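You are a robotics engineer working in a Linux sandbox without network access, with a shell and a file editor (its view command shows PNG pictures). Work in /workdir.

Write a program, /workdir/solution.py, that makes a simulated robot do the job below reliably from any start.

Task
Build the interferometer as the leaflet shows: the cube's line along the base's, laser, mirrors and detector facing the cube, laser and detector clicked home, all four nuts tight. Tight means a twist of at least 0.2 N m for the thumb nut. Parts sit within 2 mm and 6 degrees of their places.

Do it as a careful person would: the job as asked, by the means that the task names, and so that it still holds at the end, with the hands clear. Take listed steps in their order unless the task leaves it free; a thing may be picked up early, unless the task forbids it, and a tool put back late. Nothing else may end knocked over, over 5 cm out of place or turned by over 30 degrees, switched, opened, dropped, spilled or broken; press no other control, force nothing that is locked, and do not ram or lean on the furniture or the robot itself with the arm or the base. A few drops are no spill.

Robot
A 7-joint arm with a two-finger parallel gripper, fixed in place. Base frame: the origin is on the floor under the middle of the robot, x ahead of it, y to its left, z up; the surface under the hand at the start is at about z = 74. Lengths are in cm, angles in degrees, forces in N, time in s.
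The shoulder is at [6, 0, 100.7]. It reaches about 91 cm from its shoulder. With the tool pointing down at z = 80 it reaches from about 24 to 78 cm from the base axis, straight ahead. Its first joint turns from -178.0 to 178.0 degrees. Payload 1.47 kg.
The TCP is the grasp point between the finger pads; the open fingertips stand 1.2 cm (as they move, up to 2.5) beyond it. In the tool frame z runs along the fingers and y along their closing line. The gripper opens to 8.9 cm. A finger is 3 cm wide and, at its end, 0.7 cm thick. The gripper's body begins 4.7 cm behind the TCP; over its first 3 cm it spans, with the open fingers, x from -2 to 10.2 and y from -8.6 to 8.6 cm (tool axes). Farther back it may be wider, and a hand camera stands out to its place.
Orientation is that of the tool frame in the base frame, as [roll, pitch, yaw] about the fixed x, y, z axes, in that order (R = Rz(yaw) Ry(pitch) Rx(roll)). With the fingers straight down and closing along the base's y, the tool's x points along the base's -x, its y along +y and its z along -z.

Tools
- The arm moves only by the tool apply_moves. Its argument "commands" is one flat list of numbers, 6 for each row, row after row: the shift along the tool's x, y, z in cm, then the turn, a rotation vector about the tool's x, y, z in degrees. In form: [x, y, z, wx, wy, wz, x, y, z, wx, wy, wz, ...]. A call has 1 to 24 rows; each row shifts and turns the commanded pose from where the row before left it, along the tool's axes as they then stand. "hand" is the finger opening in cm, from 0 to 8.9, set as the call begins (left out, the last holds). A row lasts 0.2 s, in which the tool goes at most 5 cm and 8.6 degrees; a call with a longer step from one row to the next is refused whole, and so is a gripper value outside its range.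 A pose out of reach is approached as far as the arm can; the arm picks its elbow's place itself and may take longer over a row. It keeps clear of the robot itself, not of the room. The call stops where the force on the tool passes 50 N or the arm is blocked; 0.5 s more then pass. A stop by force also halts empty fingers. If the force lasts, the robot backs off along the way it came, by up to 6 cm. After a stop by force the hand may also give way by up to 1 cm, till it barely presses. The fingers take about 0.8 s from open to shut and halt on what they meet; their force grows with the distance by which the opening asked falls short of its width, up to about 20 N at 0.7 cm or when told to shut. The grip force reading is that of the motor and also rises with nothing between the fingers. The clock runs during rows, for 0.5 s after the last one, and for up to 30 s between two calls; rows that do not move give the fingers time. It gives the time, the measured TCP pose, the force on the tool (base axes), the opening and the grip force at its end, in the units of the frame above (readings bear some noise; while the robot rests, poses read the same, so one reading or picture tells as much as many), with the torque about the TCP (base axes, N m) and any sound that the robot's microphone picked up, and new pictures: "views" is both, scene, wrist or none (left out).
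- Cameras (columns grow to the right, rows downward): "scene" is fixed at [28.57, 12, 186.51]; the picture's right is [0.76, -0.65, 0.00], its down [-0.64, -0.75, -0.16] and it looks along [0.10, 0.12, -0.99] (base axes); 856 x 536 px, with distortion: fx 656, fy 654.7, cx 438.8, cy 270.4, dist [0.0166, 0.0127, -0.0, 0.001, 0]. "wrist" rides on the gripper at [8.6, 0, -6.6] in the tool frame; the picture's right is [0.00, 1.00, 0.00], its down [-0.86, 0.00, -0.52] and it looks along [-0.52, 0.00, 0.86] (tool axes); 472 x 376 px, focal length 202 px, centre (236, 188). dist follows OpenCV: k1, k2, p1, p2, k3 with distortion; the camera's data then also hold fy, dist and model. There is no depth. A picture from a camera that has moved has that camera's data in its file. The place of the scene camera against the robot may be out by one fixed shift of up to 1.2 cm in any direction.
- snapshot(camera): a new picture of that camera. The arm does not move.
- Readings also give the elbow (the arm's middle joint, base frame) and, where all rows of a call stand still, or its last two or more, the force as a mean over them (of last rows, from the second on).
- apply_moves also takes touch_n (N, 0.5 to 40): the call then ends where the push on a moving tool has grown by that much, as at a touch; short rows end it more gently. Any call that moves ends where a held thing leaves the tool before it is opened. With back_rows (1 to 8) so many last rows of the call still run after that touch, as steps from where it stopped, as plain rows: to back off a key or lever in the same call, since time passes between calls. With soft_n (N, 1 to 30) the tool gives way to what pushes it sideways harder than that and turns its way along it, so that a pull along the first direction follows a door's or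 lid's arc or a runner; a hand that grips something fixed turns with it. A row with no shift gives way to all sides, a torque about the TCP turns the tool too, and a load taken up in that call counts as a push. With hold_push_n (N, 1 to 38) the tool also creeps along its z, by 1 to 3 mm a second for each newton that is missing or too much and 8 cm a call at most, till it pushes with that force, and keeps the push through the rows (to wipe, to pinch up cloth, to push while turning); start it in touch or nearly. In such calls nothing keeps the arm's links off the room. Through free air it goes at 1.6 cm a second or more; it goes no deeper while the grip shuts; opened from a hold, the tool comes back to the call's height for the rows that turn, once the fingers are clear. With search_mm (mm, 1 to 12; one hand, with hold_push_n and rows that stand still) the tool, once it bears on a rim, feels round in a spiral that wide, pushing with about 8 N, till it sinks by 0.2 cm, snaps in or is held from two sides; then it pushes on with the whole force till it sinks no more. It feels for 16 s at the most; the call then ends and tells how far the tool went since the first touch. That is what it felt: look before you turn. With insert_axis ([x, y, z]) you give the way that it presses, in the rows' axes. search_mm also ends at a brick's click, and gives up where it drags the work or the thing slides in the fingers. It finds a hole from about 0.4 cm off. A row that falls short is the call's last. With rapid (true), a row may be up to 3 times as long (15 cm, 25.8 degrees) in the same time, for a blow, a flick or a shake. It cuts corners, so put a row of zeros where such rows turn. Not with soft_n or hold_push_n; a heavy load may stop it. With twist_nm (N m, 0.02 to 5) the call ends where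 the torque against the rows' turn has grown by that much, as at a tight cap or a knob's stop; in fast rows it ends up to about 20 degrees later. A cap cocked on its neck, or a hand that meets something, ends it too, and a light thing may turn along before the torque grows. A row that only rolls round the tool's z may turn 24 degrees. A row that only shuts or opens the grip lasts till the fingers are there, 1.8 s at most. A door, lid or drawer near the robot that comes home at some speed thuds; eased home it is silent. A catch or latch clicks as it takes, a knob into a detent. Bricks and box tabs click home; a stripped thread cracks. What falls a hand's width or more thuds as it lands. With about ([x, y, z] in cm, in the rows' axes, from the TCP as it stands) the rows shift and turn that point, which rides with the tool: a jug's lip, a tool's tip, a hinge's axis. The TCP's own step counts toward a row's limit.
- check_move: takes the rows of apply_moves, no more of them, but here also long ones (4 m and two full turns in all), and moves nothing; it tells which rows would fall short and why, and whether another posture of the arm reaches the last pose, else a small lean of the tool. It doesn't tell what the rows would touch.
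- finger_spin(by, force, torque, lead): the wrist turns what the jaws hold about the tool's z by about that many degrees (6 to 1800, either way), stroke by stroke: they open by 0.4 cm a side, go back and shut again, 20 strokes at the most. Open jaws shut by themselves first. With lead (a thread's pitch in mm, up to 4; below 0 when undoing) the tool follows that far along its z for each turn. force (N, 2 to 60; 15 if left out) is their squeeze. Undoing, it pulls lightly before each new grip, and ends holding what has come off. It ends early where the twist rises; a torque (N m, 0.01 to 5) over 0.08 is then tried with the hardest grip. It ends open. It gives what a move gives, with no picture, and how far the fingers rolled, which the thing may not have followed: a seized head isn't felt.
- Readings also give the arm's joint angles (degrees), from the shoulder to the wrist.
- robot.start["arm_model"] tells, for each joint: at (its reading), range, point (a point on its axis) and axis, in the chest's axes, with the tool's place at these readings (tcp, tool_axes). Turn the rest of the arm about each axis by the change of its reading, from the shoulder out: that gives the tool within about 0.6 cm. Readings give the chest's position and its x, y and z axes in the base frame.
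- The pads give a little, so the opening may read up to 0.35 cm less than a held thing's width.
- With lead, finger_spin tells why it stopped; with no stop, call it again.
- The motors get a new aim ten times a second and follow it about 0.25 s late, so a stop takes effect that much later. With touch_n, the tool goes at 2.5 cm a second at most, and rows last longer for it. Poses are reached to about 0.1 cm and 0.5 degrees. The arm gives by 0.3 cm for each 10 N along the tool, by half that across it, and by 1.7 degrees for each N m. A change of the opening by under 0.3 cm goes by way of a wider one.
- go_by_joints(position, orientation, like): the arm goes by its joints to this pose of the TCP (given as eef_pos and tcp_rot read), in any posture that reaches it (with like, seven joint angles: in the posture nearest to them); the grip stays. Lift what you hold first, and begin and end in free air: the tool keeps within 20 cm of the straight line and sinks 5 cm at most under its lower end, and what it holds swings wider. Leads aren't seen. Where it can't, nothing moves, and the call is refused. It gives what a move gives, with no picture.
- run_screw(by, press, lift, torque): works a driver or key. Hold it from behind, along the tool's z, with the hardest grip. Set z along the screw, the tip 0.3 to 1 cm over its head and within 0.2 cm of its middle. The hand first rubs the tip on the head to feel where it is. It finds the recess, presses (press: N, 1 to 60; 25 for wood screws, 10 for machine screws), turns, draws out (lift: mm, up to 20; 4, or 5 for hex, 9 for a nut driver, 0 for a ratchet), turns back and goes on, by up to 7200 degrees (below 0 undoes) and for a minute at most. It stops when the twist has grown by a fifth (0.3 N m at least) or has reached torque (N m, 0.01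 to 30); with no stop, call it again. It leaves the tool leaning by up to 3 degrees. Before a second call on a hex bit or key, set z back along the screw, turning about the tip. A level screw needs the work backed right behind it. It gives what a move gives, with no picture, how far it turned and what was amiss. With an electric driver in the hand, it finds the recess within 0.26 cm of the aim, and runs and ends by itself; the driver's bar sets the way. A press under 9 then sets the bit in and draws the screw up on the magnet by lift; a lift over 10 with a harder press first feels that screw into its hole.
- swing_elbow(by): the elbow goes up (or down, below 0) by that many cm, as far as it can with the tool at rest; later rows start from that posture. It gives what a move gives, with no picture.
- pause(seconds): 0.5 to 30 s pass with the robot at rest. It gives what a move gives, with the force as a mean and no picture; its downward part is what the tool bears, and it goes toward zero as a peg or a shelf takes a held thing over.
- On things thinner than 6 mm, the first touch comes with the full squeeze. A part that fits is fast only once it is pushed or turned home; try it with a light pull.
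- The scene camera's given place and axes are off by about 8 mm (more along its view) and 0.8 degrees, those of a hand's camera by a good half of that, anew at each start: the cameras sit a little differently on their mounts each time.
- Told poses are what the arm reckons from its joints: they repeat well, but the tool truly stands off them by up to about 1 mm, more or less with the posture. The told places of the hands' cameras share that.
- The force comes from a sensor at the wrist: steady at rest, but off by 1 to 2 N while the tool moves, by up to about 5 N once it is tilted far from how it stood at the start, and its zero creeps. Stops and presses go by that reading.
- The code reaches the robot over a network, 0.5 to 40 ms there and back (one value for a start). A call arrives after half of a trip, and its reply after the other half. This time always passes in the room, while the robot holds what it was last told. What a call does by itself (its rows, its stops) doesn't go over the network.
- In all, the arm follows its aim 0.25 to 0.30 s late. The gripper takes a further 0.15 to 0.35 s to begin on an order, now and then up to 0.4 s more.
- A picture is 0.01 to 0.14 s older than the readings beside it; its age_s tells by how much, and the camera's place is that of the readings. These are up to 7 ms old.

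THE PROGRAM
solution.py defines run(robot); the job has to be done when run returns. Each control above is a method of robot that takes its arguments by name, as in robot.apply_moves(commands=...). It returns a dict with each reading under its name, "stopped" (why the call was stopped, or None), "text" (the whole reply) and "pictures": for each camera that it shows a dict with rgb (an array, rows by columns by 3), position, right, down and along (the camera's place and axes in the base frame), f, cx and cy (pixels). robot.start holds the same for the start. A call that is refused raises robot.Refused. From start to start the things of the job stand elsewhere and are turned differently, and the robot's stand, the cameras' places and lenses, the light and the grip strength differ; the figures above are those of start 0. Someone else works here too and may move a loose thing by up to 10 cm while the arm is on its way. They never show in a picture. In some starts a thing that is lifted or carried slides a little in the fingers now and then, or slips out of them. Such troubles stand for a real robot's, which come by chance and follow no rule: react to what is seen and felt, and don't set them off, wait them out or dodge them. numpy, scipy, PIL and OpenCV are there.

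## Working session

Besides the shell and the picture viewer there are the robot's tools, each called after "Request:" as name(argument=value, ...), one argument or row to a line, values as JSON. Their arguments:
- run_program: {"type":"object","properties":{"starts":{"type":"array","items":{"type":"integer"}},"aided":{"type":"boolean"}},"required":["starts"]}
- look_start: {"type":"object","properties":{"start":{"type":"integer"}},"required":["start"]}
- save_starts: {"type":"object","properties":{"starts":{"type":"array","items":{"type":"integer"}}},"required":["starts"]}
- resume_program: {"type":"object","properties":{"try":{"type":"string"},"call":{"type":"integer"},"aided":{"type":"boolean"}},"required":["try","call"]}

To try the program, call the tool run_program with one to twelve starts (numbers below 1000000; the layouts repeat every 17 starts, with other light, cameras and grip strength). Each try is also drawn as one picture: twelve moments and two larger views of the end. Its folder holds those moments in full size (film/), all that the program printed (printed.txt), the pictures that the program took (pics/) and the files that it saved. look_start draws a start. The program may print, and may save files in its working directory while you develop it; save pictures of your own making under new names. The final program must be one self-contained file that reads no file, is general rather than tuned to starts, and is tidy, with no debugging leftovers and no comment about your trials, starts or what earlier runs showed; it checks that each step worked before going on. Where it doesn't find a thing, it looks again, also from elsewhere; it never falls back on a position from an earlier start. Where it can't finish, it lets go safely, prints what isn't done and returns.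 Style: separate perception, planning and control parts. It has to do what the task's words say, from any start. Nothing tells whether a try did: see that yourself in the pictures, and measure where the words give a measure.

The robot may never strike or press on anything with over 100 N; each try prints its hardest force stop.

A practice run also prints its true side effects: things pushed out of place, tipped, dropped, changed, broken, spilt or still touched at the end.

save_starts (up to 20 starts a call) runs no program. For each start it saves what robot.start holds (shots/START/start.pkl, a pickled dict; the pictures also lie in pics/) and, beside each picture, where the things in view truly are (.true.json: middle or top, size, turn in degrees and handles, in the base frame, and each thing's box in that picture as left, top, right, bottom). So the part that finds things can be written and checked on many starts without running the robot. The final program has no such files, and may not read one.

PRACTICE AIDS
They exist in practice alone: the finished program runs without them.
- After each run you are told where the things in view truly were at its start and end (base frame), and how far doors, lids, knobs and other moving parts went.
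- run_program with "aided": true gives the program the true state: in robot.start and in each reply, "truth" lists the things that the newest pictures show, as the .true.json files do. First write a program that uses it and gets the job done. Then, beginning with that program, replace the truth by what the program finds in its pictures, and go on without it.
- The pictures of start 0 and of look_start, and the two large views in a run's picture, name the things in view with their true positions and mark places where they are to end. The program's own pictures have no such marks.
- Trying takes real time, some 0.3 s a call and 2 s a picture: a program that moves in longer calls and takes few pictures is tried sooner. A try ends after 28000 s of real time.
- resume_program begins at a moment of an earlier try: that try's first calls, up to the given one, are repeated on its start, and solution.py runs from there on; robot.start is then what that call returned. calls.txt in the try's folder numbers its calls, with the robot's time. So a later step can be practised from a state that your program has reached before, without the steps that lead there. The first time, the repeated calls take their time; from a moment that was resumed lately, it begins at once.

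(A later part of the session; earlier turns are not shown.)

```bash
cd /workdir && cat src/00_head.py src/10_shapes.py src/12_kit.py
```

```text
"""Builds the table-top interferometer as its leaflet shows.

Lengths are in cm, angles in degrees, forces in N. The file has five parts: geometry, the shapes of
the kit, perception (wrist camera), planning (kinematics, clearances, grasps) and control (arm
motions and the assembly steps).
"""
import itertools
import math
from dataclasses import dataclass, field, replace
from functools import cache, cached_property

import cv2
import numpy as np
from scipy.optimize import least_squares
from scipy.spatial.transform import Rotation


# ======================================================================================
# Geometry
# ======================================================================================

EX, EY, EZ = np.eye(3)


class Trouble(Exception):
    """A step did not work out; the caller may look again and retry."""


class Refusal(Trouble):
    """The robot did not carry out a call."""


class Lost(Exception):
    """The job cannot be finished."""


def unit(v):
    v = np.asarray(v, float)
    return v / np.maximum(np.linalg.norm(v, axis=-1, keepdims=True), 1e-12)


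def turn(axis, degrees):
    """Rotation matrix, or a stack of them for an array of angles."""
    return Rotation.from_rotvec(np.multiply.outer(np.radians(degrees), unit(axis))).as_matrix()


def angle_between(a, b):
    return math.degrees(math.acos(np.clip(unit(a) @ unit(b), -1, 1)))


def bearing(v):
    return math.degrees(math.atan2(v[1], v[0]))


def wrap(degrees, period=360):
    return (degrees + period / 2) % period - period / 2


def swing(a, b):
    """The least rotation that takes direction a to direction b."""
    axis = np.cross(a, b)
    if np.linalg.norm(axis) < 1e-9:
        axis = np.cross(a, EX if abs(unit(a)[0]) < 0.9 else EY)
    return turn(axis, angle_between(a, b))


class Pose:
    """A rigid transform."""

    def __init__(self, p=(0, 0, 0), R=np.eye(3)):
        self.p, self.R = np.array(p, float), np.array(R, float)

    def __matmul__(self, other):
        return Pose(self.p + self.R @ other.p, self.R @ other.R)

    def __call__(self, points):
        return np.asarray(points, float) @ self.R.T + self.p

    def inv(self):
        return Pose(-self.R.T @ self.p, self.R.T)

    def local(self, points):
        return (np.asarray(points, float) - self.p) @ self.R

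    def shifted(self, shift):
        return Pose(self.p + shift, self.R)

    def raised(self, height):
        return self.shifted(EZ * height)

    def nudged(self, twist):
        """Shifted by twist[:3] and turned about its own origin by twist[3:] (radians), outer axes."""
        return Pose(self.p + twist[:3], Rotation.from_rotvec(twist[3:]).as_matrix() @ self.R)

    def gap(self, other):
        """Distance and angle to another pose."""
        cosine = (np.trace(self.R.T @ other.R) - 1) / 2
        return float(np.linalg.norm(self.p - other.p)), math.degrees(math.acos(np.clip(cosine, -1, 1)))

    @property
    def yaw(self):
        return bearing(self.R[:, 0])

    @property
    def tilt(self):
        return angle_between(self.R[:, 2], EZ)


def level(p, yaw=0.0):
    return Pose(p, turn(EZ, yaw))


def hand_down(heading, lean=0.0):
    """Tool axes with the fingers down, the camera on the side 'heading', leaning towards it."""
    return turn(EZ, heading) @ turn(EY, lean) @ np.diag([1.0, -1.0, -1.0])


# ======================================================================================
# The kit: shapes, colours and places
# ======================================================================================

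# For each material: how far its hue strays, then the colours that it runs through on upright faces
# and on faces that are turned up to the light (white-balanced, the bench top at mid brightness).
MATERIALS = {
    "bench": (0.022, [(33, 44, 42), (49, 66, 65)], [(69, 92, 91), (85, 115, 113), (118, 150, 150)]),
    "floor": (0.018, [(17, 18, 17), (90, 91, 90)], [(120, 121, 120), (205, 207, 206)]),
    "board": (0.02, [(65, 65, 57), (139, 137, 128)], [(150, 148, 139), (177, 176, 165), (220, 220, 208)]),
    "pink": (0.025, [(62, 48, 47), (100, 80, 81)], [(110, 88, 90), (138, 112, 115), (165, 137, 139)]),
    "paper": (0.03, [(45, 46, 42), (101, 100, 94), (165, 164, 154)], [(101, 100, 94), (175, 174, 163)]),
    "steel": (0.025, [(23, 23, 22), (134, 134, 130)], [(60, 61, 60), (160, 160, 159), (250, 250, 250)]),
    "grey": (0.025, [(50, 57, 56), (75, 83, 82), (112, 119, 118)], [(125, 127, 126), (215, 215, 215)]),
    "white": (0.025, [(65, 72, 70), (135, 138, 135)], [(150, 152, 150), (235, 235, 232)]),
    "black": (0.045, [(6, 10, 9), (18, 24, 23), (34, 41, 38)], [(24, 27, 26), (72, 74, 72)]),
    "ink": (0.14, [(14, 14, 8), (40, 34, 18)], [(35, 32, 15), (75, 70, 45)]),
    "purple": (0.07, [(18, 18, 40), (30, 27, 59), (48, 38, 84)], [(64, 45, 96), (99, 73, 142), (165, 120, 225)]),
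    "blue": (0.07, [(9, 22, 40), (15, 35, 57), (26, 50, 82)], [(34, 56, 94), (56, 88, 143), (90, 138, 215)]),
    "red": (0.1, [(28, 10, 8), (48, 16, 13), (75, 25, 20)], [(105, 30, 24), (155, 50, 44), (225, 80, 70)]),
    "yellow": (0.1, [(42, 48, 10), (60, 66, 20), (90, 88, 26)], [(125, 108, 24), (190, 166, 45), (240, 222, 85)]),
    "brass": (0.1, [(36, 39, 18), (52, 54, 25), (80, 74, 34)], [(105, 84, 37), (149, 122, 58), (238, 208, 115)]),
    "orange": (0.09, [(55, 38, 20), (100, 62, 30)], [(150, 88, 38), (185, 110, 50), (215, 140, 80)]),
    "green": (0.06, [(12, 28, 19), (23, 47, 32), (32, 58, 40)], [(42, 76, 52), (66, 100, 75), (85, 125, 95)]),
    "pane": (0.06, [(28, 48, 50), (45, 72, 75), (95, 115, 115)], [(60, 80, 82), (140, 145, 145), (245, 245, 245)]),
    "glass": (0.045, [(26, 46, 48), (42, 69, 72), (75, 98, 100)], [(50, 80, 84), (105, 140, 145)]),
    "stroke": (0.03, [(25, 27, 26), (60, 62, 60)], [(45, 45, 43), (135, 135, 132)]),
    "silver": (0.04, [(60, 80, 80), (95, 115, 115)], [(95, 97, 95), (250, 252, 255)]),
    "ruby": (0.12, [(22, 6, 5), (35, 16, 15), (55, 30, 28)], [(35, 14, 13), (70, 22, 20), (230, 90, 80)]),
    "pins": (0.12, [(22, 36, 21), (60, 66, 40)], [(60, 85, 50), (150, 140, 70)]),
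    "any": None,
}
MATERIAL = {name: k for k, name in enumerate(MATERIALS)}
SURROUNDINGS = ("bench", "floor", "board", "pink", "paper", "steel")
# Upright faces are lit by what a part stands on: the bench, the foam board or the pink tray.
BOUNCES = [(0.6, (1, 1, 1)), (0.12, (1.45, 1.3, 1.22)), (0.12, (2, 1.6, 1.4)), (0.1, (1.18, 0.98, 0.99)), (0.06, (1.42, 0.9, 1))]


@dataclass
class Solid:
    """A box, or an upright cylinder if round; for clearances and for what hides what."""
    pose: Pose
    half: np.ndarray
    material: str = "any"
    round: bool = False

    def placed(self, pose):
        return Solid(pose @ self.pose, self.half, self.material, self.round)

    @property
    def corners(self):
        return self.pose(self.half * np.array(list(itertools.product((-1, 1), repeat=3))))

    def distance(self, points):
        """Signed distance of points from the surface."""
        over = np.abs(self.pose.local(points))
        if self.round:
            over = np.stack([np.hypot(over[..., 0], over[..., 1]), over[..., 2]], -1) - self.half[1:]
        else:
            over -= self.half
        return np.linalg.norm(np.maximum(over, 0), axis=-1) + np.minimum(over.max(-1), 0)

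    def entry(self, origin, rays):
        """How far along each ray the solid begins; infinite for a miss."""
        o, d = self.pose.local(origin), rays @ self.pose.R + 1e-9
        a, b = (-self.half - o) / d, (self.half - o) / d
        near, far = np.minimum(a, b), np.maximum(a, b)
        if self.round:
            dd, od = (d[..., :2] ** 2).sum(-1), d[..., :2] @ o[:2]
            root = np.sqrt(np.maximum(od ** 2 - dd * (o[:2] @ o[:2] - self.half[0] ** 2), 0))
            near[..., 0], far[..., 0] = (-od - root) / dd, (-od + root) / dd
        near, far = near.max(-1), far.min(-1)
        return np.where((near < far) & (near > 0), near, np.inf)


def block(low, high, material="any"):
    low, high = np.array(low, float), np.array(high, float)
    return Solid(Pose((low + high) / 2), np.abs(high - low) / 2, material)


def midpoints(length, step):
    n = max(1, round(length / step))
    return ((np.arange(n) + 0.5) / n - 0.5) * length


class Shape:
    """A thing's solids, its surface as coloured sample points, and its edges as sample points."""

    def __init__(self, name, step=0.16, edge_step=0.2):
        self.name, self.step, self.edge_step = name, step, edge_step
        self.solids = []
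        self.points, self.normals = np.zeros((0, 3)), np.zeros((0, 3))
        self.areas, self.materials = np.zeros(0), np.zeros(0, int)
        self.edges = np.zeros((0, 4, 3))        # point, tangent and the normals on either side
        self.smooth = np.zeros(0, bool)         # edges that show only as an outline

    def add_surface(self, points, normals, area, material):
        self.points = np.vstack([self.points, points])
        self.normals = np.vstack([self.normals, np.broadcast_to(normals, points.shape)])
        self.areas = np.r_[self.areas, np.full(len(points), area / len(points))]
        self.materials = np.r_[self.materials, np.full(len(points), MATERIAL[material])]

    def add_edge(self, points, tangents, left, right, smooth=False):
        self.edges = np.vstack([self.edges, np.stack(np.broadcast_arrays(points, tangents, left, right), 1)])
        self.smooth = np.r_[self.smooth, np.full(len(points), smooth)]

    def line(self, a, b, left, right, smooth=False):
        a, b = np.array(a, float), np.array(b, float)
        along = midpoints(np.linalg.norm(b - a) - self.edge_step / 2, self.edge_step)
        self.add_edge((a + b) / 2 + np.outer(along, unit(b - a)), unit(b - a), left, right, smooth)

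    def outline(self, corners, sense, foot=False):
        """The top (or foot) edges of upright faces round a level polygon, looking out (1) or in (-1)."""
        for a, b in zip(corners, np.roll(corners, -1, axis=0)):
            out = sense * unit((a + b) / 2 - corners.mean(0))
            self.line(a, b, out if foot else EZ, out, smooth=not foot)
        return self

    def box(self, size, material, centre=(0, 0, 0), edges=True):
        half, centre, axes = np.array(size) / 2, np.array(centre, float), np.eye(3)
        self.solids.append(Solid(Pose(centre), half, material))
        for k, side in itertools.product(range(3), (-1, 1)):
            i, j = (k + 1) % 3, (k + 2) % 3
            a, b = np.meshgrid(midpoints(size[i], self.step), midpoints(size[j], self.step))
            middle = centre + side * half[k] * axes[k]
            self.add_surface(middle + np.outer(a, axes[i]) + np.outer(b, axes[j]), side * axes[k],
                             size[i] * size[j], material)
            for other in (-1, 1) if edges else ():
                at = middle + other * half[i] * axes[i]
                self.line(at - half[j] * axes[j], at + half[j] * axes[j], side * axes[k], other * axes[i])
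        return self

    def cylinder(self, radius, height, material, centre=(0, 0, 0), axis=EZ, edges=True):
        frame = Pose(centre, swing(EZ, axis))
        self.solids.append(Solid(frame, np.array([radius, radius, height / 2]), material, True))
        step = min(self.step, radius / 2)
        spokes = turn(axis, midpoints(360, math.degrees(step / radius))) @ frame.R[:, 0]
        for z in midpoints(height, step):
            self.add_surface(frame.p + z * axis + radius * spokes, spokes,
                             2 * math.pi * radius * height / len(midpoints(height, step)), material)
        disc = np.array([(x, y, 0) for x in midpoints(2 * radius, step) for y in midpoints(2 * radius, step)
                         if math.hypot(x, y) < radius])
        for side in (-1, 1):
            self.add_surface(frame(disc + side * height / 2 * EZ), side * axis, math.pi * radius ** 2, material)
            if edges:
                self.add_edge(frame.p + side * height / 2 * axis + radius * spokes, np.cross(axis, spokes),
                              side * axis, spokes)
        for spoke in turn(axis, np.arange(0, 360, 10)) @ frame.R[:, 0] if edges else ():
            at = frame.p + radius * spoke
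            self.line(at - height / 2 * axis, at + height / 2 * axis,
                      turn(axis, 5) @ spoke, turn(axis, -5) @ spoke, smooth=True)
        return self

    def paint(self, normal, point, inside, material):
        on_face = (self.normals @ normal > 0.99) & (np.abs((self.points - point) @ normal) < 0.02)
        self.materials[on_face & inside] = MATERIAL[material]

    def patch(self, normal, corners, material, edges=True):
        """A convex mark on a flat face."""
        corners = np.array(corners, float)
        inside = np.ones(len(self.points), bool)
        for a, b in zip(corners, np.roll(corners, 1, axis=0)):
            across = np.cross(normal, b - a)
            inside &= (self.points - a) @ across * ((corners.mean(0) - a) @ across) >= 0
            if edges and min(solid.distance((a + b) / 2 - 0.2 * normal) for solid in self.solids) < -0.1:
                self.line(a, b, normal, normal)
        self.paint(normal, corners[0], inside, material)
        return self

    def spot(self, normal, centre, radius, material, edges=True):
        """A round mark on a flat face."""
        self.paint(normal, centre, np.linalg.norm(self.points - centre, axis=1) < radius, material)
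        if edges:
            count = max(8, round(2 * math.pi * radius / self.edge_step))
            spokes = turn(normal, np.arange(count) * 360 / count) @ swing(EZ, normal)[:, 0]
            self.add_edge(centre + radius * spokes, np.cross(normal, spokes), normal, normal)
        return self

    @property
    def half(self):
        return self.solids[0].half


def flat(x0, x1, y0, y1, z):
    return np.array([(x0, y0, z), (x1, y0, z), (x1, y1, z), (x0, y1, z)], float)


@dataclass(eq=False)
class Kind:
    """One sort of thing: its shape, the sides that it can have uppermost, and its symmetries."""
    shape: Shape
    ups: tuple = (EZ,)
    period: float = 360         # it looks the same after this turn about its own z; 0 if round
    reversible: bool = False    # it looks the same upside down
    tells: tuple = ()           # the materials that give it away
    faint: float = 7.0          # the least change of colour that counts as one of its edges
    footing: int = None         # how many of its solids it rests on, if not all
    handles: tuple = (0,)       # the solids that it may be held by
    bite: float = 1.4           # how far down the fingers best reach round it

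    @property
    def name(self):
        return self.shape.name

    @property
    def half(self):
        return self.shape.half

    @property
    def radius(self):
        return float(np.linalg.norm(self.half[:2])) if self.period else float(self.half[0])

    def rest_height(self, R):
        """Height of the origin over the surface that the thing lies on with axes R."""
        depths = []
        for solid in self.shape.solids[:self.footing]:
            up = (R @ solid.pose.R)[2]
            across = math.hypot(up[0], up[1]) * solid.half[0] if solid.round else np.abs(up[:2]) @ solid.half[:2]
            depths.append(across + abs(up[2]) * solid.half[2] - R[2] @ solid.pose.p)
        return max(depths)


def slide(name, colour, window, pane="any"):
    shape = Shape(name).box((0.8, 2.4, 2.8), colour).spot(EZ, (0, 0, 1.4), 0.13, "any")
    shape.spot(-EZ, (0, 0, -1.4), 0.13, "any", edges=False)
    for side in (EX, -EX):
        shape.spot(side, 0.4 * side + 0.25 * EZ, window, "pane")
        if pane != "any":
            shape.spot(side, 0.4 * side + 0.25 * EZ, window - 0.17, pane, edges=False)
    return Kind(shape, (EZ, -EZ, EX, EY), 180, tells=(colour,))


def cube():
    shape = Shape("cube", 0.12).box((2, 2, 2.2), "glass").patch(EZ, flat(-1, 1, -1, 1, 1.1), "white", edges=False)
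    shape.patch(EZ, flat(-1.25, 1.25, -0.16, 0.16, 1.1) @ turn(EZ, -45), "any", edges=False)
    shape.patch(EZ, flat(-1.2, 1.2, -0.08, 0.08, 1.1) @ turn(EZ, -45), "stroke")
    return Kind(shape, (EZ, -EZ, EX, EY), 180, tells=("white",))


def mirror():
    shape = Shape("mirror").box((1.4, 2.6, 2.8), "black").patch(EZ, flat(0.35, 0.7, -1.3, 1.3, 1.4), "white")
    shape.spot(EX, (0.7, 0, 0.25), 1.05, "silver")
    for y, z in ((0.8, 0.75), (-0.8, -0.55)):
        shape.cylinder(0.28, 0.4, "brass", (-0.9, y, z), EX, edges=False)
        shape.spot(-EX, (-0.7, y, z), 0.35, "any", edges=False)
    return Kind(shape, (EZ, -EZ, EX, -EX, EY, -EY), tells=("black",))


def detector():
    shape = Shape("detector").box((0.8, 2.6, 2.8), "green").patch(EZ, flat(0.08, 0.4, -1.3, 1.3, 1.4), "white")
    shape.box((0.2, 1.0, 1.0), "black", (0.5, 0, 0.25), edges=False).spot(EX, (0.6, 0, 0.25), 0.35, "any", edges=False)
    shape.spot(EX, (0.4, 0, 0.25), 0.6, "any", edges=False)
    for side in (EX, -EX):
        pins = [0.4 * side + (0, y, z) for y, z in ((-1.1, -1.4), (1.1, -1.4), (1.1, -0.8), (-1.1, -0.8))]
        shape.patch(side, pins, "pins", edges=False)
    return Kind(shape, (EZ, -EZ, EX, -EX, EY, -EY), tells=("green",))


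def laser():
    shape = Shape("laser").box((2.8, 2, 2.6), "brass").patch(EZ, flat(-1.2, 1.2, -0.82, 0.82, 1.3), "yellow", edges=False)
    shape.patch(EZ, [(-0.8, -0.55, 1.3), (0.95, 0, 1.3), (-0.8, 0.55, 1.3)], "ink")
    shape.spot(EX, (1.4, 0, 0.35), 0.48, "ink").spot(EX, (1.4, 0, 0.35), 0.27, "red", edges=False)
    return Kind(shape, (EZ, -EZ, EX, -EX, EY, -EY), tells=("brass",))


def cartridge():
    shape = Shape("cartridge").cylinder(1.1, 2.6, "grey").spot(EZ, (0, 0, 1.3), 0.85, "orange")
    return Kind(shape, (EZ, -EZ, EX), 0, tells=("grey", "orange"))


def sleeve():
    shape = Shape("sleeve").cylinder(0.8, 3.6, "grey")
    for side in (EZ, -EZ):
        shape.spot(side, side * 1.8, 0.36, "any")
    return Kind(shape, (EZ, EX), 0, True, ("grey",))


def nut():
    """A knurled disc, the frame in its middle, on a narrower boss."""
    shape = Shape("nut").cylinder(1.25, 0.9, "brass").spot(EZ, (0, 0, 0.45), 0.275, "any")
    shape.cylinder(0.65, 0.45, "brass", (0, 0, -0.675)).spot(-EZ, (0, 0, -0.9), 0.275, "any")
    return Kind(shape, (EZ, -EZ, EX), 0, tells=("brass",))


def wall():
    shape = Shape("wall", 0.6, 0.6)
    for side in (-1, 1):
        shape.box((19.2, 0.4, 3.6), "black", (0, side * 7.7, 0), edges=False)
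        shape.box((0.4, 15.0, 3.6), "black", (side * 9.4, 0, 0), edges=False)
    for (x, y), sense in (((9.6, 7.9), 1), ((9.2, 7.5), -1)):
        shape.outline(flat(-x, x, -y, y, 1.8), sense).outline(flat(-x, x, -y, y, -1.8), sense, foot=True)
    return Kind(shape, period=180, reversible=True, handles=(0, 1, 2, 3), bite=2.2)


def lid():
    top = LID_THICKNESS / 2
    shape = Shape("lid", 0.3, 0.4).box((24, 17, LID_THICKNESS), "any", edges=False)
    shape.solids[0].material = "pane"
    corners = np.array(flat(-12, 12, -8.5, 8.5, top))
    for a, b in zip(corners, np.roll(corners, -1, axis=0)):
        shape.line(a, b, EZ, EZ)
    shape.patch(EZ, flat(-8.05, -2.97, -6.33, -4.67, top), "yellow")
    shape.cylinder(KNOB_RADIUS, KNOB_HEIGHT, "black", (0, 0, top + KNOB_HEIGHT / 2))
    shape.solids.append(block((-8.2, -6.5, 0), (-2.8, -4.5, top + 0.01), "yellow"))
    return Kind(shape, tells=("black",), handles=(1,), faint=4.0, bite=1.7)


def board():
    shape = Shape("board", 0.8, 0.8).box((24.8, 12, 0.8), "board")
    shape.solids += [block((x - 1.4, y - 1.8, 0.4), (x + 1.4, y + 1.8, 0.8), "board")
                     for x in np.arange(-2, 3) * 4.96 for y in (-3, 3)]
    return Kind(shape, period=180)


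def tray():
    shape = Shape("tray", 0.8, 0.8).box((23.7, 12.7, 0.4), "pink", edges=False)
    corners = flat(-11.85, 11.85, -6.35, 6.35, 0.65)
    shape.outline(corners, 1)
    for a, b in zip(corners, np.roll(corners, -1, axis=0)):
        shape.solids.append(block(a, (b - 0.4 * np.sign(a + b)) * (1, 1, 0), "pink"))
    return Kind(shape, period=180)


def leaflet():
    """A wedge-shaped stand; the frame lies in the middle of its face's lower edge."""
    shape = Shape("leaflet", 1.0, 1.0)
    up = turn(EX, LEAFLET_SLOPE)
    strip = np.array([(x, y, 0) for x in midpoints(42, 1.0) for y in np.arange(0.4, 4, 0.8)])
    shape.add_surface(strip @ up.T, up[:, 2], 42 * 4, "paper")
    shape.add_surface(-strip, EZ, -42 * 4, "paper")     # paper in front of the edge speaks against a pose
    shape.line((-21, 0, 0), (21, 0, 0), up[:, 2], up[:, 2])
    for x in (-21, 21):
        shape.line((x, 0, 0), up @ (x, 12, 0), up[:, 2], up[:, 2])
    shape.solids = [block((-21, 0, 0), (21, 16, 0.2), "paper"), Solid(Pose(up @ (0, 15, -8), up), np.array([21, 15, 8]), "paper")]
    return Kind(shape, footing=1)


def base():
    shape = Shape("base", 0.5, 0.25).box((24, 17, 1.4), "steel", (0, 0, -1.1), edges=False)
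    shape.box((18.2, 14.8, 0.4), "steel", (0, 0, -0.2), edges=False).outline(flat(-12, 12, -8.5, 8.5, -0.48), 1)
    for kind, seat in SOCKETS:
        floor = level(seat.p * (1, 1, 0), seat.yaw)
        shape.solids.append(Solid(floor.raised(RIM / 2), np.r_[kind.half[:2] + 0.35, RIM / 2], "steel", not kind.period))
        for grow, sense, z in ((0.35, 1, RIM - 0.06), (0.35, 1, 0), (0.04, -1, RIM - 0.06)) if kind.period else ():
            x, y = kind.half[:2] + grow
            shape.outline(floor(flat(-x, x, -y, y, z)), sense, foot=not z)
    for stud in STUDS:
        shape.cylinder(0.27, STUD_TOP - PLATE_TOP, "any", stud + (STUD_TOP + PLATE_TOP) / 2 * EZ)
    for dot in DOTS:
        shape.spot(EZ, dot, DOT_RADIUS, "any")
    return Kind(shape, faint=5.0)


# The base's frame lies in the middle of its deck, with x from the laser to the cube.
DECK_HEIGHT, PLATE_TOP, STUD_TOP, RIM = 1.8, -0.4, 4.8, 0.5
LID_THICKNESS, KNOB_RADIUS, KNOB_HEIGHT, LEAFLET_SLOPE = 0.5, 1.2, 2.2, 58.6
NUT_PITCH, NUT_TORQUE = 0.8, 0.3        # mm; N m, half as much again as counts as tight
STUDS = np.array(flat(-10.85, 10.85, -7.34, 7.34, 0))
DOTS = np.array([(-7.042, -2.18, 0), (-3.912, -2.18, 0), (-1.369, -2.18, 0),
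                 (5.03, 3.016, 0), (5.03, -3.211, 0), (5.03, -5.838, 0)])
DOT_RADIUS = 0.42
DOT_COLOURS = [(180, 153, 82), (115, 82, 158), (65, 102, 172), (198, 171, 52), (178, 56, 51), (60, 140, 72)]

CUBE, MIRROR, DETECTOR, LASER, CARTRIDGE = cube(), mirror(), detector(), laser(), cartridge()
LENS, APERTURE = slide("lens", "blue", 0.93), slide("aperture", "purple", 0.3)
FILTER, WAVE_PLATE = slide("filter", "red", 0.97, "ruby"), slide("wave plate", "yellow", 0.8)
SLEEVE, NUT = sleeve(), nut()
WALL, LID, BOARD, TRAY, LEAFLET = wall(), lid(), board(), tray(), leaflet()

# The leaflet's steps in their order; a part's x is the way that it faces.
SOCKETS = [(kind, level((x, y, kind.half[2]), yaw)) for kind, x, y, yaw in (
    (CUBE, 2.6, 0, 0), (MIRROR, 7.4, 0, 180), (MIRROR, 2.6, 5.8, -90), (DETECTOR, 2.6, -6, 90), (LASER, -7.2, 0, 0),
    (LENS, -1.4, 0, 0), (APERTURE, -4, 0, 0), (CARTRIDGE, -5.5, 4.7, 0), (FILTER, 2.6, -3.3, 90),
    (WAVE_PLATE, 2.6, 3.1, 90))]
STEPS = (SOCKETS + [(SLEEVE, level(stud + (PLATE_TOP + 1.8) * EZ)) for stud in STUDS]
         + [(WALL, level((0, 0, PLATE_TOP + 1.8))), (LID, level((0, 0, PLATE_TOP + 3.6 + LID_THICKNESS / 2)))]
         + [(NUT, level(stud + (PLATE_TOP + 4.5 + LID_THICKNESS) * EZ)) for stud in STUDS[[0, 2, 1, 3]]])
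# How high over its seat a part first meets the base, and how high over it the part is carried in.
ENTRY_HEIGHTS = {kind: RIM for kind, _ in SOCKETS} | {SLEEVE: 5.2, WALL: 0.4, LID: 1.6, NUT: 1.1}
HOVER_HEIGHTS = {kind: 3.6 for kind, _ in SOCKETS} | {SLEEVE: 6.4, WALL: 6.0, LID: 2.8, NUT: 2.1}
BASE = base()
SMALL_KINDS = list(dict.fromkeys(kind for kind, _ in STEPS if kind not in (WALL, LID)))


def finger_reach(width):
    """How far the fingertips stand beyond the TCP; they swing on links as they close."""
    return math.sqrt(5.5 ** 2 - (width / 2 - 0.9) ** 2) - 3.0


def hand_solids(width, shut=None):
    """The gripper in the tool's frame; given 'shut', all that it sweeps as it closes to that width."""
    inner = (width if shut is None else shut) / 2
    tip, y = max(finger_reach(width), finger_reach(2 * inner)), width / 2
    fingers = [((1.5, inner, tip - 3.9), (-1.5, y + 0.7, tip)), ((0.9, y, tip - 4.2), (-0.9, y + 1.3, tip - 1.25)),
               ((1.6, y, tip - 5.5), (-1.6, y + 1.9, tip - 3.9)), ((1.6, y - 0.5, -8), (-1.6, y + 4.2, tip - 5.2))]
    return ([block(np.multiply(a, (1, side, 1)), np.multiply(b, (1, side, 1))) for a, b in fingers for side in (1, -1)]
            + [block((-2, -5, -8), (2, 5, -4.6)), block((-4.5, -5.5, -29), (4.5, 5.5, -8))])


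def fingertip_shadows(width):
    """Thin plates just beyond the outer part of each fingertip."""
    tip, y = finger_reach(width), width / 2
    return [block((-1.2, side * (y + 0.3), tip), (1.2, side * (y + 0.6), tip + 0.1)) for side in (1, -1)]


CAMERA_POD = block((2, -3, -14), (10.8, 3, -4.5))
CAMERA_SEAT = np.array([8.6, 0, -6.6])
WIDE_OPEN = 8.8
NOMINAL_TABLE = 74.0
BLANKET = 4.2       # no small loose part stands much higher than this over the bench
```

```bash
cd /workdir && cat src/26_survey.py src/32_clear.py
```

```text
def bench_outline(views, world):
    """The convex outline of the bench top, as far as the views show it."""
    grid = bench_grid(world, 0.3)
    votes, seen = np.zeros((2,) + grid.shape[:2], np.float32)
    for view in views:
        free = (view.hand_depth > 99).astype(np.float32)
        near = (np.sum((grid - view.camera.p) ** 2, axis=2) / 900) ** -2
        votes += near * view.sample(free * (ANY_LIGHT[MATERIAL["bench"]][view.codes] > 1), grid)
        seen += near * view.sample(free, grid)
    top = cv2.morphologyEx((votes > 0.5 * seen + 0.02).astype(np.uint8), cv2.MORPH_OPEN, np.ones((5, 5)))
    _, labels, stats, _ = cv2.connectedComponentsWithStats(top)
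    large = (stats[labels, cv2.CC_STAT_AREA] > 1000) & (top > 0)
    if not large.any():
        raise Trouble("the bench top was not seen")
    return cv2.approxPolyDP(cv2.convexHull(grid[large][:, :2].astype(np.float32)), 0.25, True)[:, 0].astype(float)


def with_depth(sights):
    return [(sight.view, sight.depth) for sight in sights]


def edge_match(kind, pose, sights, slack, **options):
    """The match that fitting the edges leads to."""
    pose, edges = fit_edges(kind.shape, pose, with_depth(sights), slack, faint=kind.faint, **options)
    return replace(rate(kind, pose, sights), edges=edges)


def find_large(kind, sights, world):
    """The best match for a large thing anywhere on the bench."""
    spots = bench_grid(world, 2.0).reshape(-1, 3)
    x, y = world.base.pose.local(spots)[:, :2].T
    spots = spots[(np.abs(x) < 25) & (y > 10) & (y < 40) if kind is LEAFLET else
                  world.open_to(spots, 4) & (world.support(spots) <= world.table)]
    pose = search(kind, spots, sights, 2.0, 8 if kind is LEAFLET else 15, 5, 50)[0].pose
    pose = climb(kind.shape, pose, sights, np.array([0.4, 0.4, 0, 0, 0, 2]))
    return edge_match(kind, pose, sights, np.array([0.5, 0.5, 0.01, 0.01, 0.01, 2]))


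def settle(kind, pose):
    """The pose with the side that is nearly uppermost turned truly up."""
    ups = np.array(kind.ups) @ pose.R.T
    up = ups[ups[:, 2].argmax()] if kind.period else pose.R[:, 2] * np.sign(pose.R[2, 2])
    if not kind.period and abs(pose.R[2, 2]) < 0.7:
        up = unit(EZ - pose.R[:, 2] * pose.R[2, 2])
    return Pose(pose.p, swing(up, EZ) @ pose.R)


def polish(kind, pose, sights):
    """Fits all six degrees of freedom, by colour and then by edges."""
    pose = climb(kind.shape, pose, sights, np.array([0.12, 0.12, 0.12, 7, 7, 5]), rounds=10)
    pose, edges = fit_edges(kind.shape, pose, with_depth(sights), np.array([0.2, 0.2, 0.2, 6, 6, 6]))
    if kind.reversible and pose.tilt > 90:
        pose = pose @ Pose(R=turn(EX, 180))
    resting = settle(kind, pose)
    if resting.gap(pose)[1] < 6:
        resting, support = fit_edges(kind.shape, resting, with_depth(sights), np.array([0.2, 0.2, 0.1, 0.01, 0.01, 6]),
                                     reaches=(2, 1.5, 1.5))
        if support > edges - 0.04:
            pose, edges = resting, support
    return replace(rate(kind, pose, sights), edges=edges)


def apart(a, b):
    return float(np.linalg.norm((a - b)[:2]))


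def candidates(kind, points, sights, world):
    """For each distinct point, the likeliest resting poses of the kind there and the sights that show them."""
    found, done = [], []
    for point in points:
        near = best_sights(sights, np.r_[point[:2], world.support(point) + 1.4], 3)
        if near and all(apart(point, other) > 1.2 for other in done):
            done.append(point)
            options = search_near(kind, point, near, world, keep=2)
            best = options[0]
            if best.quality > 0.03:
                best.edges = fit_edges(kind.shape, best.pose, with_depth(near), np.array([0.2, 0.2, 0.2, 3, 3, 6]))[1]
                found.append((best, near))
    return found


def examine(match, sights, world):
    """The exact pose and posture of a thing that was roughly matched, from close sights."""
    kind = match.kind
    options = search_near(kind, match.pose.p, sights, world, radius=0.5, keep=7)
    options += search(kind, np.array([np.r_[match.pose.p[:2], world.support(match.pose.p) + 0.3]]), sights,
                      0.5, 20, 2, 120, (EZ,))
    return max((polish(kind, option.pose, sights) for option in options), key=lambda option: option.merit)


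def weight_of(match, sights):
    """A match's merit per area of the thing that the sights show, to compare matches from different sights."""
    return match.merit / max(sum(sight.worth(match.pose.p) for sight in sights) * sights[0].view.f ** 2, 1)


def identify(world, views, centre, radius, exact=False):
    """Replaces what is believed about the small loose things near the centre by what the views show."""
    before = [thing for thing in world.things
              if thing.kind in SMALL_KINDS and not thing.built_in and apart(thing.pose.p, centre) < radius]
    world.things = [thing for thing in world.things if thing not in before]
    world.leads = [lead for lead in world.leads if apart(lead.pose.p, centre) > radius / 2]
    sights = [Sight(view, world) for view in views]
    kinds = [kind for kind in SMALL_KINDS if world.wanted(kind)]
    peaks = {tell: blobs(tell, sights, world, centre, radius) for tell in {tell for kind in kinds for tell in kind.tells}}
    rough = []
    for kind in kinds:
        count = 3 if exact else 2 * world.wanted(kind) + 6
        points = [thing.pose.p for thing in before if thing.kind is kind]
        rough += candidates(kind, points + [point for tell in kind.tells for point in peaks[tell][:count]], sights, world)
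    rough.sort(key=lambda entry: -weight_of(*entry))
    while rough:
        rivals = [entry for entry in rough if apart(entry[0].pose.p, rough[0][0].pose.p) < 1.5]
        rough = [entry for entry in rough if not any(entry is rival for rival in rivals)]
        if exact and rivals[0][0].quality > 0.08:
            firsts = {match.kind: (match, near) for match, near in rivals[::-1] if match.merit > 0.4 * rivals[0][0].merit}
            rivals = sorted(((examine(match, near, world), near) for match, near in firsts.values()),
                            key=lambda entry: -weight_of(*entry))
        best = rivals[0][0]
        taken = any(solid.distance(best.pose.p) < 0.1 for thing in world.things for solid in thing.solids
                    if thing.kind is not BASE)
        debug("match", best.kind.name, world.base.pose.local(best.pose.p), f"t{best.pose.tilt:.0f} q{best.quality:.2f} e{best.edges:.2f}",
              f"w{weight_of(*rivals[0]):.2f}", [f"{m.kind.name} {weight_of(m, n):.2f}" for m, n in rivals[1:]], taken)
        if not taken and best.quality > 0.12 and best.edges > (0.3 if exact else 0.15):
            world.things.append(Thing(best.kind, best.pose, weight=weight_of(*rivals[0])))
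            rivals = rivals[1:]
        if not exact:
            world.leads += [Thing(match.kind, match.pose, weight=weight_of(match, near)) for match, near in rivals]
    world.leads += [thing for thing in before if apart(thing.pose.p, centre) > radius / 2
                    and all(apart(thing.pose.p, other.pose.p) > 1.5 for other in world.loose(thing.kind))]


def find_lid(sights, world):
    points = blobs("black", sights, world, world.base.pose.p, np.inf)[:12]
    found = candidates(LID, points, sights, world)
    return max(found, key=lambda entry: weight_of(*entry))[0] if found else None


def map_bench(world, views):
    """Finds all loose things anew, the large ones first so that they explain their own pixels."""
    world.things = [thing for thing in world.things if thing.built_in or thing is world.base]
    world.leads = []
    for kind in (TRAY, LEAFLET, BOARD, WALL, LID):
        if kind in (TRAY, LEAFLET, BOARD) or world.wanted(kind):
            sights = [Sight(view, world) for view in views]
            match = find_lid(sights, world) if kind is LID else find_large(kind, sights, world)
            if match and match.quality > 0.2:
                world.things.append(Thing(kind, match.pose))
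    identify(world, views, world.base.pose.p, np.inf)


def refit(thing, views, world, reach=0.4):
    """The match of a thing that lies as it did, within some reach of where it is believed to be."""
    sights = [Sight(view, world, [thing]) for view in views]
    spin = math.degrees(reach / max(thing.kind.radius, 3))
    pose = climb(thing.kind.shape, thing.pose, sights, np.array([reach / 2, reach / 2, 0, 0, 0, spin / 2]))
    return edge_match(thing.kind, pose, sights, np.array([0.3, 0.3, 0.01, 0.01, 0.01, 4]))


def examine_large(thing, views, world):
    """The match of the wall or the lid; if it is not where it was, of where it has got to, level or not."""
    kind, best = thing.kind, refit(thing, views, world, 1.0)
    if best.edges < 0.5:
        sights = [Sight(view, world, [thing]) for view in views]
        spots = grid_around(thing.pose.p, 13, 1.0)
        poses = [match.pose for lift in (0, 2) for match in search(kind, spots + (world.table + lift) * EZ, sights, 1.0, 8, 2, 100)]
        for pose in poses:
            level_fit = edge_match(kind, pose.raised(world.table + kind.rest_height(pose.R) - pose.p[2]), sights,
                                   np.array([0.5, 0.5, 0.01, 0.01, 0.01, 4]))
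            pose = climb(kind.shape, pose, sights, np.array([0.8, 0.8, 0.8, 6, 6, 4]), rounds=16)
            free_fit = edge_match(kind, pose, sights, np.array([0.5, 0.5, 0.5, 5, 5, 4]), reaches=(6, 4, 3, 2, 1.5, 1.5))
            debug("large options", f"{best.edges:.2f} {level_fit.edges:.2f} {free_fit.edges:.2f} t{free_fit.pose.tilt:.0f}")
            for match, handicap in ((level_fit, 0.02), (free_fit, 0.08)):
                if match.quality > 0.25 and match.edges > best.edges + handicap:
                    best = match
    return best


def track_base(world, views):
    """Follows the base if it has been nudged, and evens out small differences; tells whether it was recognised."""
    solids = [solid for thing in world.things if thing.kind is not LID for solid in thing.solids]
    sights = [(view, np.minimum(view.cast(solids)[0], view.hand_depth)) for view in views]
    last, slack, best = world.base.pose, np.array([0.5, 0.5, 0.002, 0.002, 0.002, 2]), (None, -1)
    for reaches in ((2.5, 2, 1.5, 1.5), (6, 4, 3, 2, 1.5, 1.5), (14, 10, 7, 5, 3, 2, 1.5, 1.5)):
        if best[1] < 0.45:
            fit = fit_edges(BASE.shape, last, sights, slack, reaches=reaches, faint=BASE.faint)
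            best = fit if fit[1] > best[1] + 0.08 else best
    pose, edges = best
    debug("base", last.local(pose.p), f"{wrap(pose.yaw - last.yaw):.2f} e{edges:.2f}")
    if edges > 0.34:
        moved = edges > 0.45 and np.linalg.norm(pose(STUDS) - last(STUDS), axis=1).max() > 0.45
        share = 1 if moved else len(views) / (len(views) + 2.5)
        world.move_base(level(last.p + share * (pose.p - last.p) * (1, 1, 0), last.yaw + share * wrap(pose.yaw - last.yaw)))
    return edges > 0.34


def find_moved_base(world, views):
    """Looks for the base within a hand's breadth of its last place; tells whether it was recognised."""
    last = world.base.pose
    sights = [Sight(view, world, [thing for thing in world.things if thing.built_in] + [world.base]) for view in views]
    spots = grid_around(last.p, 12, 1.0) + last.p[2] * EZ
    yaws = np.arange(-40, 41, 5)
    places, turns = np.tile(spots, (len(yaws), 1)), np.repeat(turn(EZ, yaws) @ last.R, len(spots), axis=0)
    best = colour_scores(BASE.shape, places, turns, sights, 200)[0].argmax()
    world.move_base(climb(BASE.shape, Pose(places[best], turns[best]), sights, np.array([0.6, 0.6, 0, 0, 0, 3])))
    found = track_base(world, views)
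    if not found:
        world.move_base(last)
    return found


def in_seat(thing, goal, views, world):
    """Whether the views show the thing at its goal, and not resting higher or askew."""
    kind, sights = thing.kind, with_depth([Sight(view, world, [thing]) for view in views])
    lean = 4 if kind in SMALL_KINDS else 1.5
    fits = [fit_edges(kind.shape, goal.raised(height), sights, np.array([0.1, 0.1, 0.15, lean, lean, lean]), faint=kind.faint)
            for height in (0, 0.3, 0.6, 1.0)]
    pose, edges = max(fits, key=lambda fit: fit[1] - 0.1 * fit[0].gap(goal)[0])
    points = np.zeros((1, 3)) if kind in SMALL_KINDS else flat(-9, 9, -7.5, 7.5, 0)
    proud = (pose(points) - goal(points))[:, 2].max()
    debug("seated?", goal.local(pose.p), f"{pose.gap(goal)[1]:.1f} t{pose.tilt:.1f} proud {proud:.2f}", [f"{e:.2f}" for _, e in fits])
    return edges > 0.33 and proud < 0.23 and apart(pose.p, goal.p) < 0.33 and pose.tilt < 6


def find_in_hand(thing, expected, view, world):
    """The held thing's pose in the tool's frame, where the picture shows it, and the share of its edges found."""
    kind, axes, sights = thing.kind, view.tool.R, [Sight(view, world, [thing])]
    slack = np.array([0.15, 0.02, 0.15, 0.3, 3, 2 if kind is LID else 0.3])
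    start = view.tool @ expected
    other = climb(kind.shape, start, sights, 2 * slack, axes=axes) if kind in SMALL_KINDS else start.raised(-0.35)
    fits = [fit_edges(kind.shape, pose, with_depth(sights), slack, axes, faint=kind.faint) for pose in (start, other)]
    pose, edges = fits[1] if fits[1][1] > fits[0][1] + 0.08 else fits[0]
    debug("hand", [f"{(p.p - start.p) @ axes} {Rotation.from_matrix(p.R @ start.R.T).as_rotvec(degrees=True) @ axes} {e:.2f}" for p, e in fits])
    return view.tool.inv() @ pose, edges


def sunk_in_hand(thing, seen, view, world):
    """How far the held thing has slid straight down from where it was seen in the tool's frame."""
    start, sights = view.tool @ seen, with_depth([Sight(view, world, [thing])])
    fits = [fit_edges(thing.kind.shape, start.raised(-depth), sights, np.array([0.01, 0.01, 0.3, 0.05, 0.05, 0.05]),
                      reaches=(2, 1.5, 1.5)) for depth in (0, 0.3, 0.6, 1.0)]
    pose, edges = max(fits, key=lambda fit: fit[1] - 0.15 * fit[0].gap(start)[0])
    return start.p[2] - pose.p[2] if edges > 0.35 else 0.0


def seen_shift(kind, before, after):
    """How far a thing has moved between two poses in the tool's frame, across the camera's line of sight."""
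    corners = kind.shape.solids[kind.handles[0]].corners
    if not kind.period:
        corners = np.outer((-1, 1), kind.half[2] * EZ)
    shift, rays = after(corners) - before(corners), unit(before(corners) - CAMERA_SEAT)
    return float(np.linalg.norm(np.cross(shift, rays), axis=1).mean())


def box_gaps(p, R, half, q, S, size):
    """Gaps between pairs of boxes along their best separating axis; below 0 where they overlap."""
    T, t = np.einsum("nji,njk->nik", R, S), np.einsum("nji,nj->ni", R, q - p)
    A, i, j = np.abs(T), [1, 2, 0], [2, 0, 1]
    own = np.abs(t) - half - np.einsum("nij,nj->ni", A, size)
    other = np.abs(np.einsum("nij,ni->nj", T, t)) - size - np.einsum("nij,ni->nj", A, half)
    crossed = (np.abs(t[:, j, None] * T[:, i] - t[:, i, None] * T[:, j]) - half[:, i, None] * A[:, j]
               - half[:, j, None] * A[:, i] - size[:, None, i] * A[:, :, j] - size[:, None, j] * A[:, :, i])
    crossed = np.where(A < 0.995, crossed / np.sqrt(np.maximum(1 - T ** 2, 0.009)), -np.inf)
    return np.maximum(np.maximum(own, other).max(1), crossed.max((1, 2)))


class Boxes:
    """Solids, stacked for quick tests of clearance."""

    FAR = 3.0

    def __init__(self, solids):
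        self.p, self.R = np.array([s.pose.p for s in solids]), np.array([s.pose.R for s in solids])
        self.half, self.round = np.array([s.half for s in solids]), np.array([s.round for s in solids])
        self.top = self.p[:, 2] + (np.abs(self.R[:, 2]) * self.half).sum(1)

    def gaps(self, moving, pose=Pose()):
        """For each solid, its gap to the nearest of the moving ones at that pose (FAR at most)."""
        p, R = pose(moving.p), pose.R @ moving.R
        apart = np.abs(np.einsum("mnj,njk->mnk", p[:, None] - self.p, self.R)) - self.half
        a, b = np.nonzero(apart.max(2) < np.linalg.norm(moving.half, axis=1)[:, None] + self.FAR)
        gaps = box_gaps(p[a], R[a], moving.half[a], self.p[b], self.R[b], self.half[b])
        close = self.round[b] & (gaps < 1)
        if close.any():     # a cylinder is what three turned boxes have in common
            m, n = a[close], b[close]
            for spin in turn(EZ, [30, 60]):
                gaps[close] = np.maximum(gaps[close], box_gaps(p[m], R[m], moving.half[m], self.p[n],
                                                               self.R[n] @ spin, self.half[n]))
        least = np.full(len(self.p), self.FAR)
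        np.minimum.at(least, b, gaps)
        return least

    def clearance(self, moving, pose=Pose()):
        return float(self.gaps(moving, pose).min())


@cache
def hand_boxes(width, shut=None):
    return Boxes(hand_solids(width, shut) + [CAMERA_POD])


def bench_solid(world, blanket=0.0):
    return block((-200, -200, world.table - 50), (200, 200, world.table + blanket))


def obstacles(world, without=None, blanket=0.0):
    """The bench top and all things on it."""
    return Boxes([bench_solid(world, blanket)] + world.bumps
                 + [solid for thing in world.things if thing is not without for solid in thing.solids])
```

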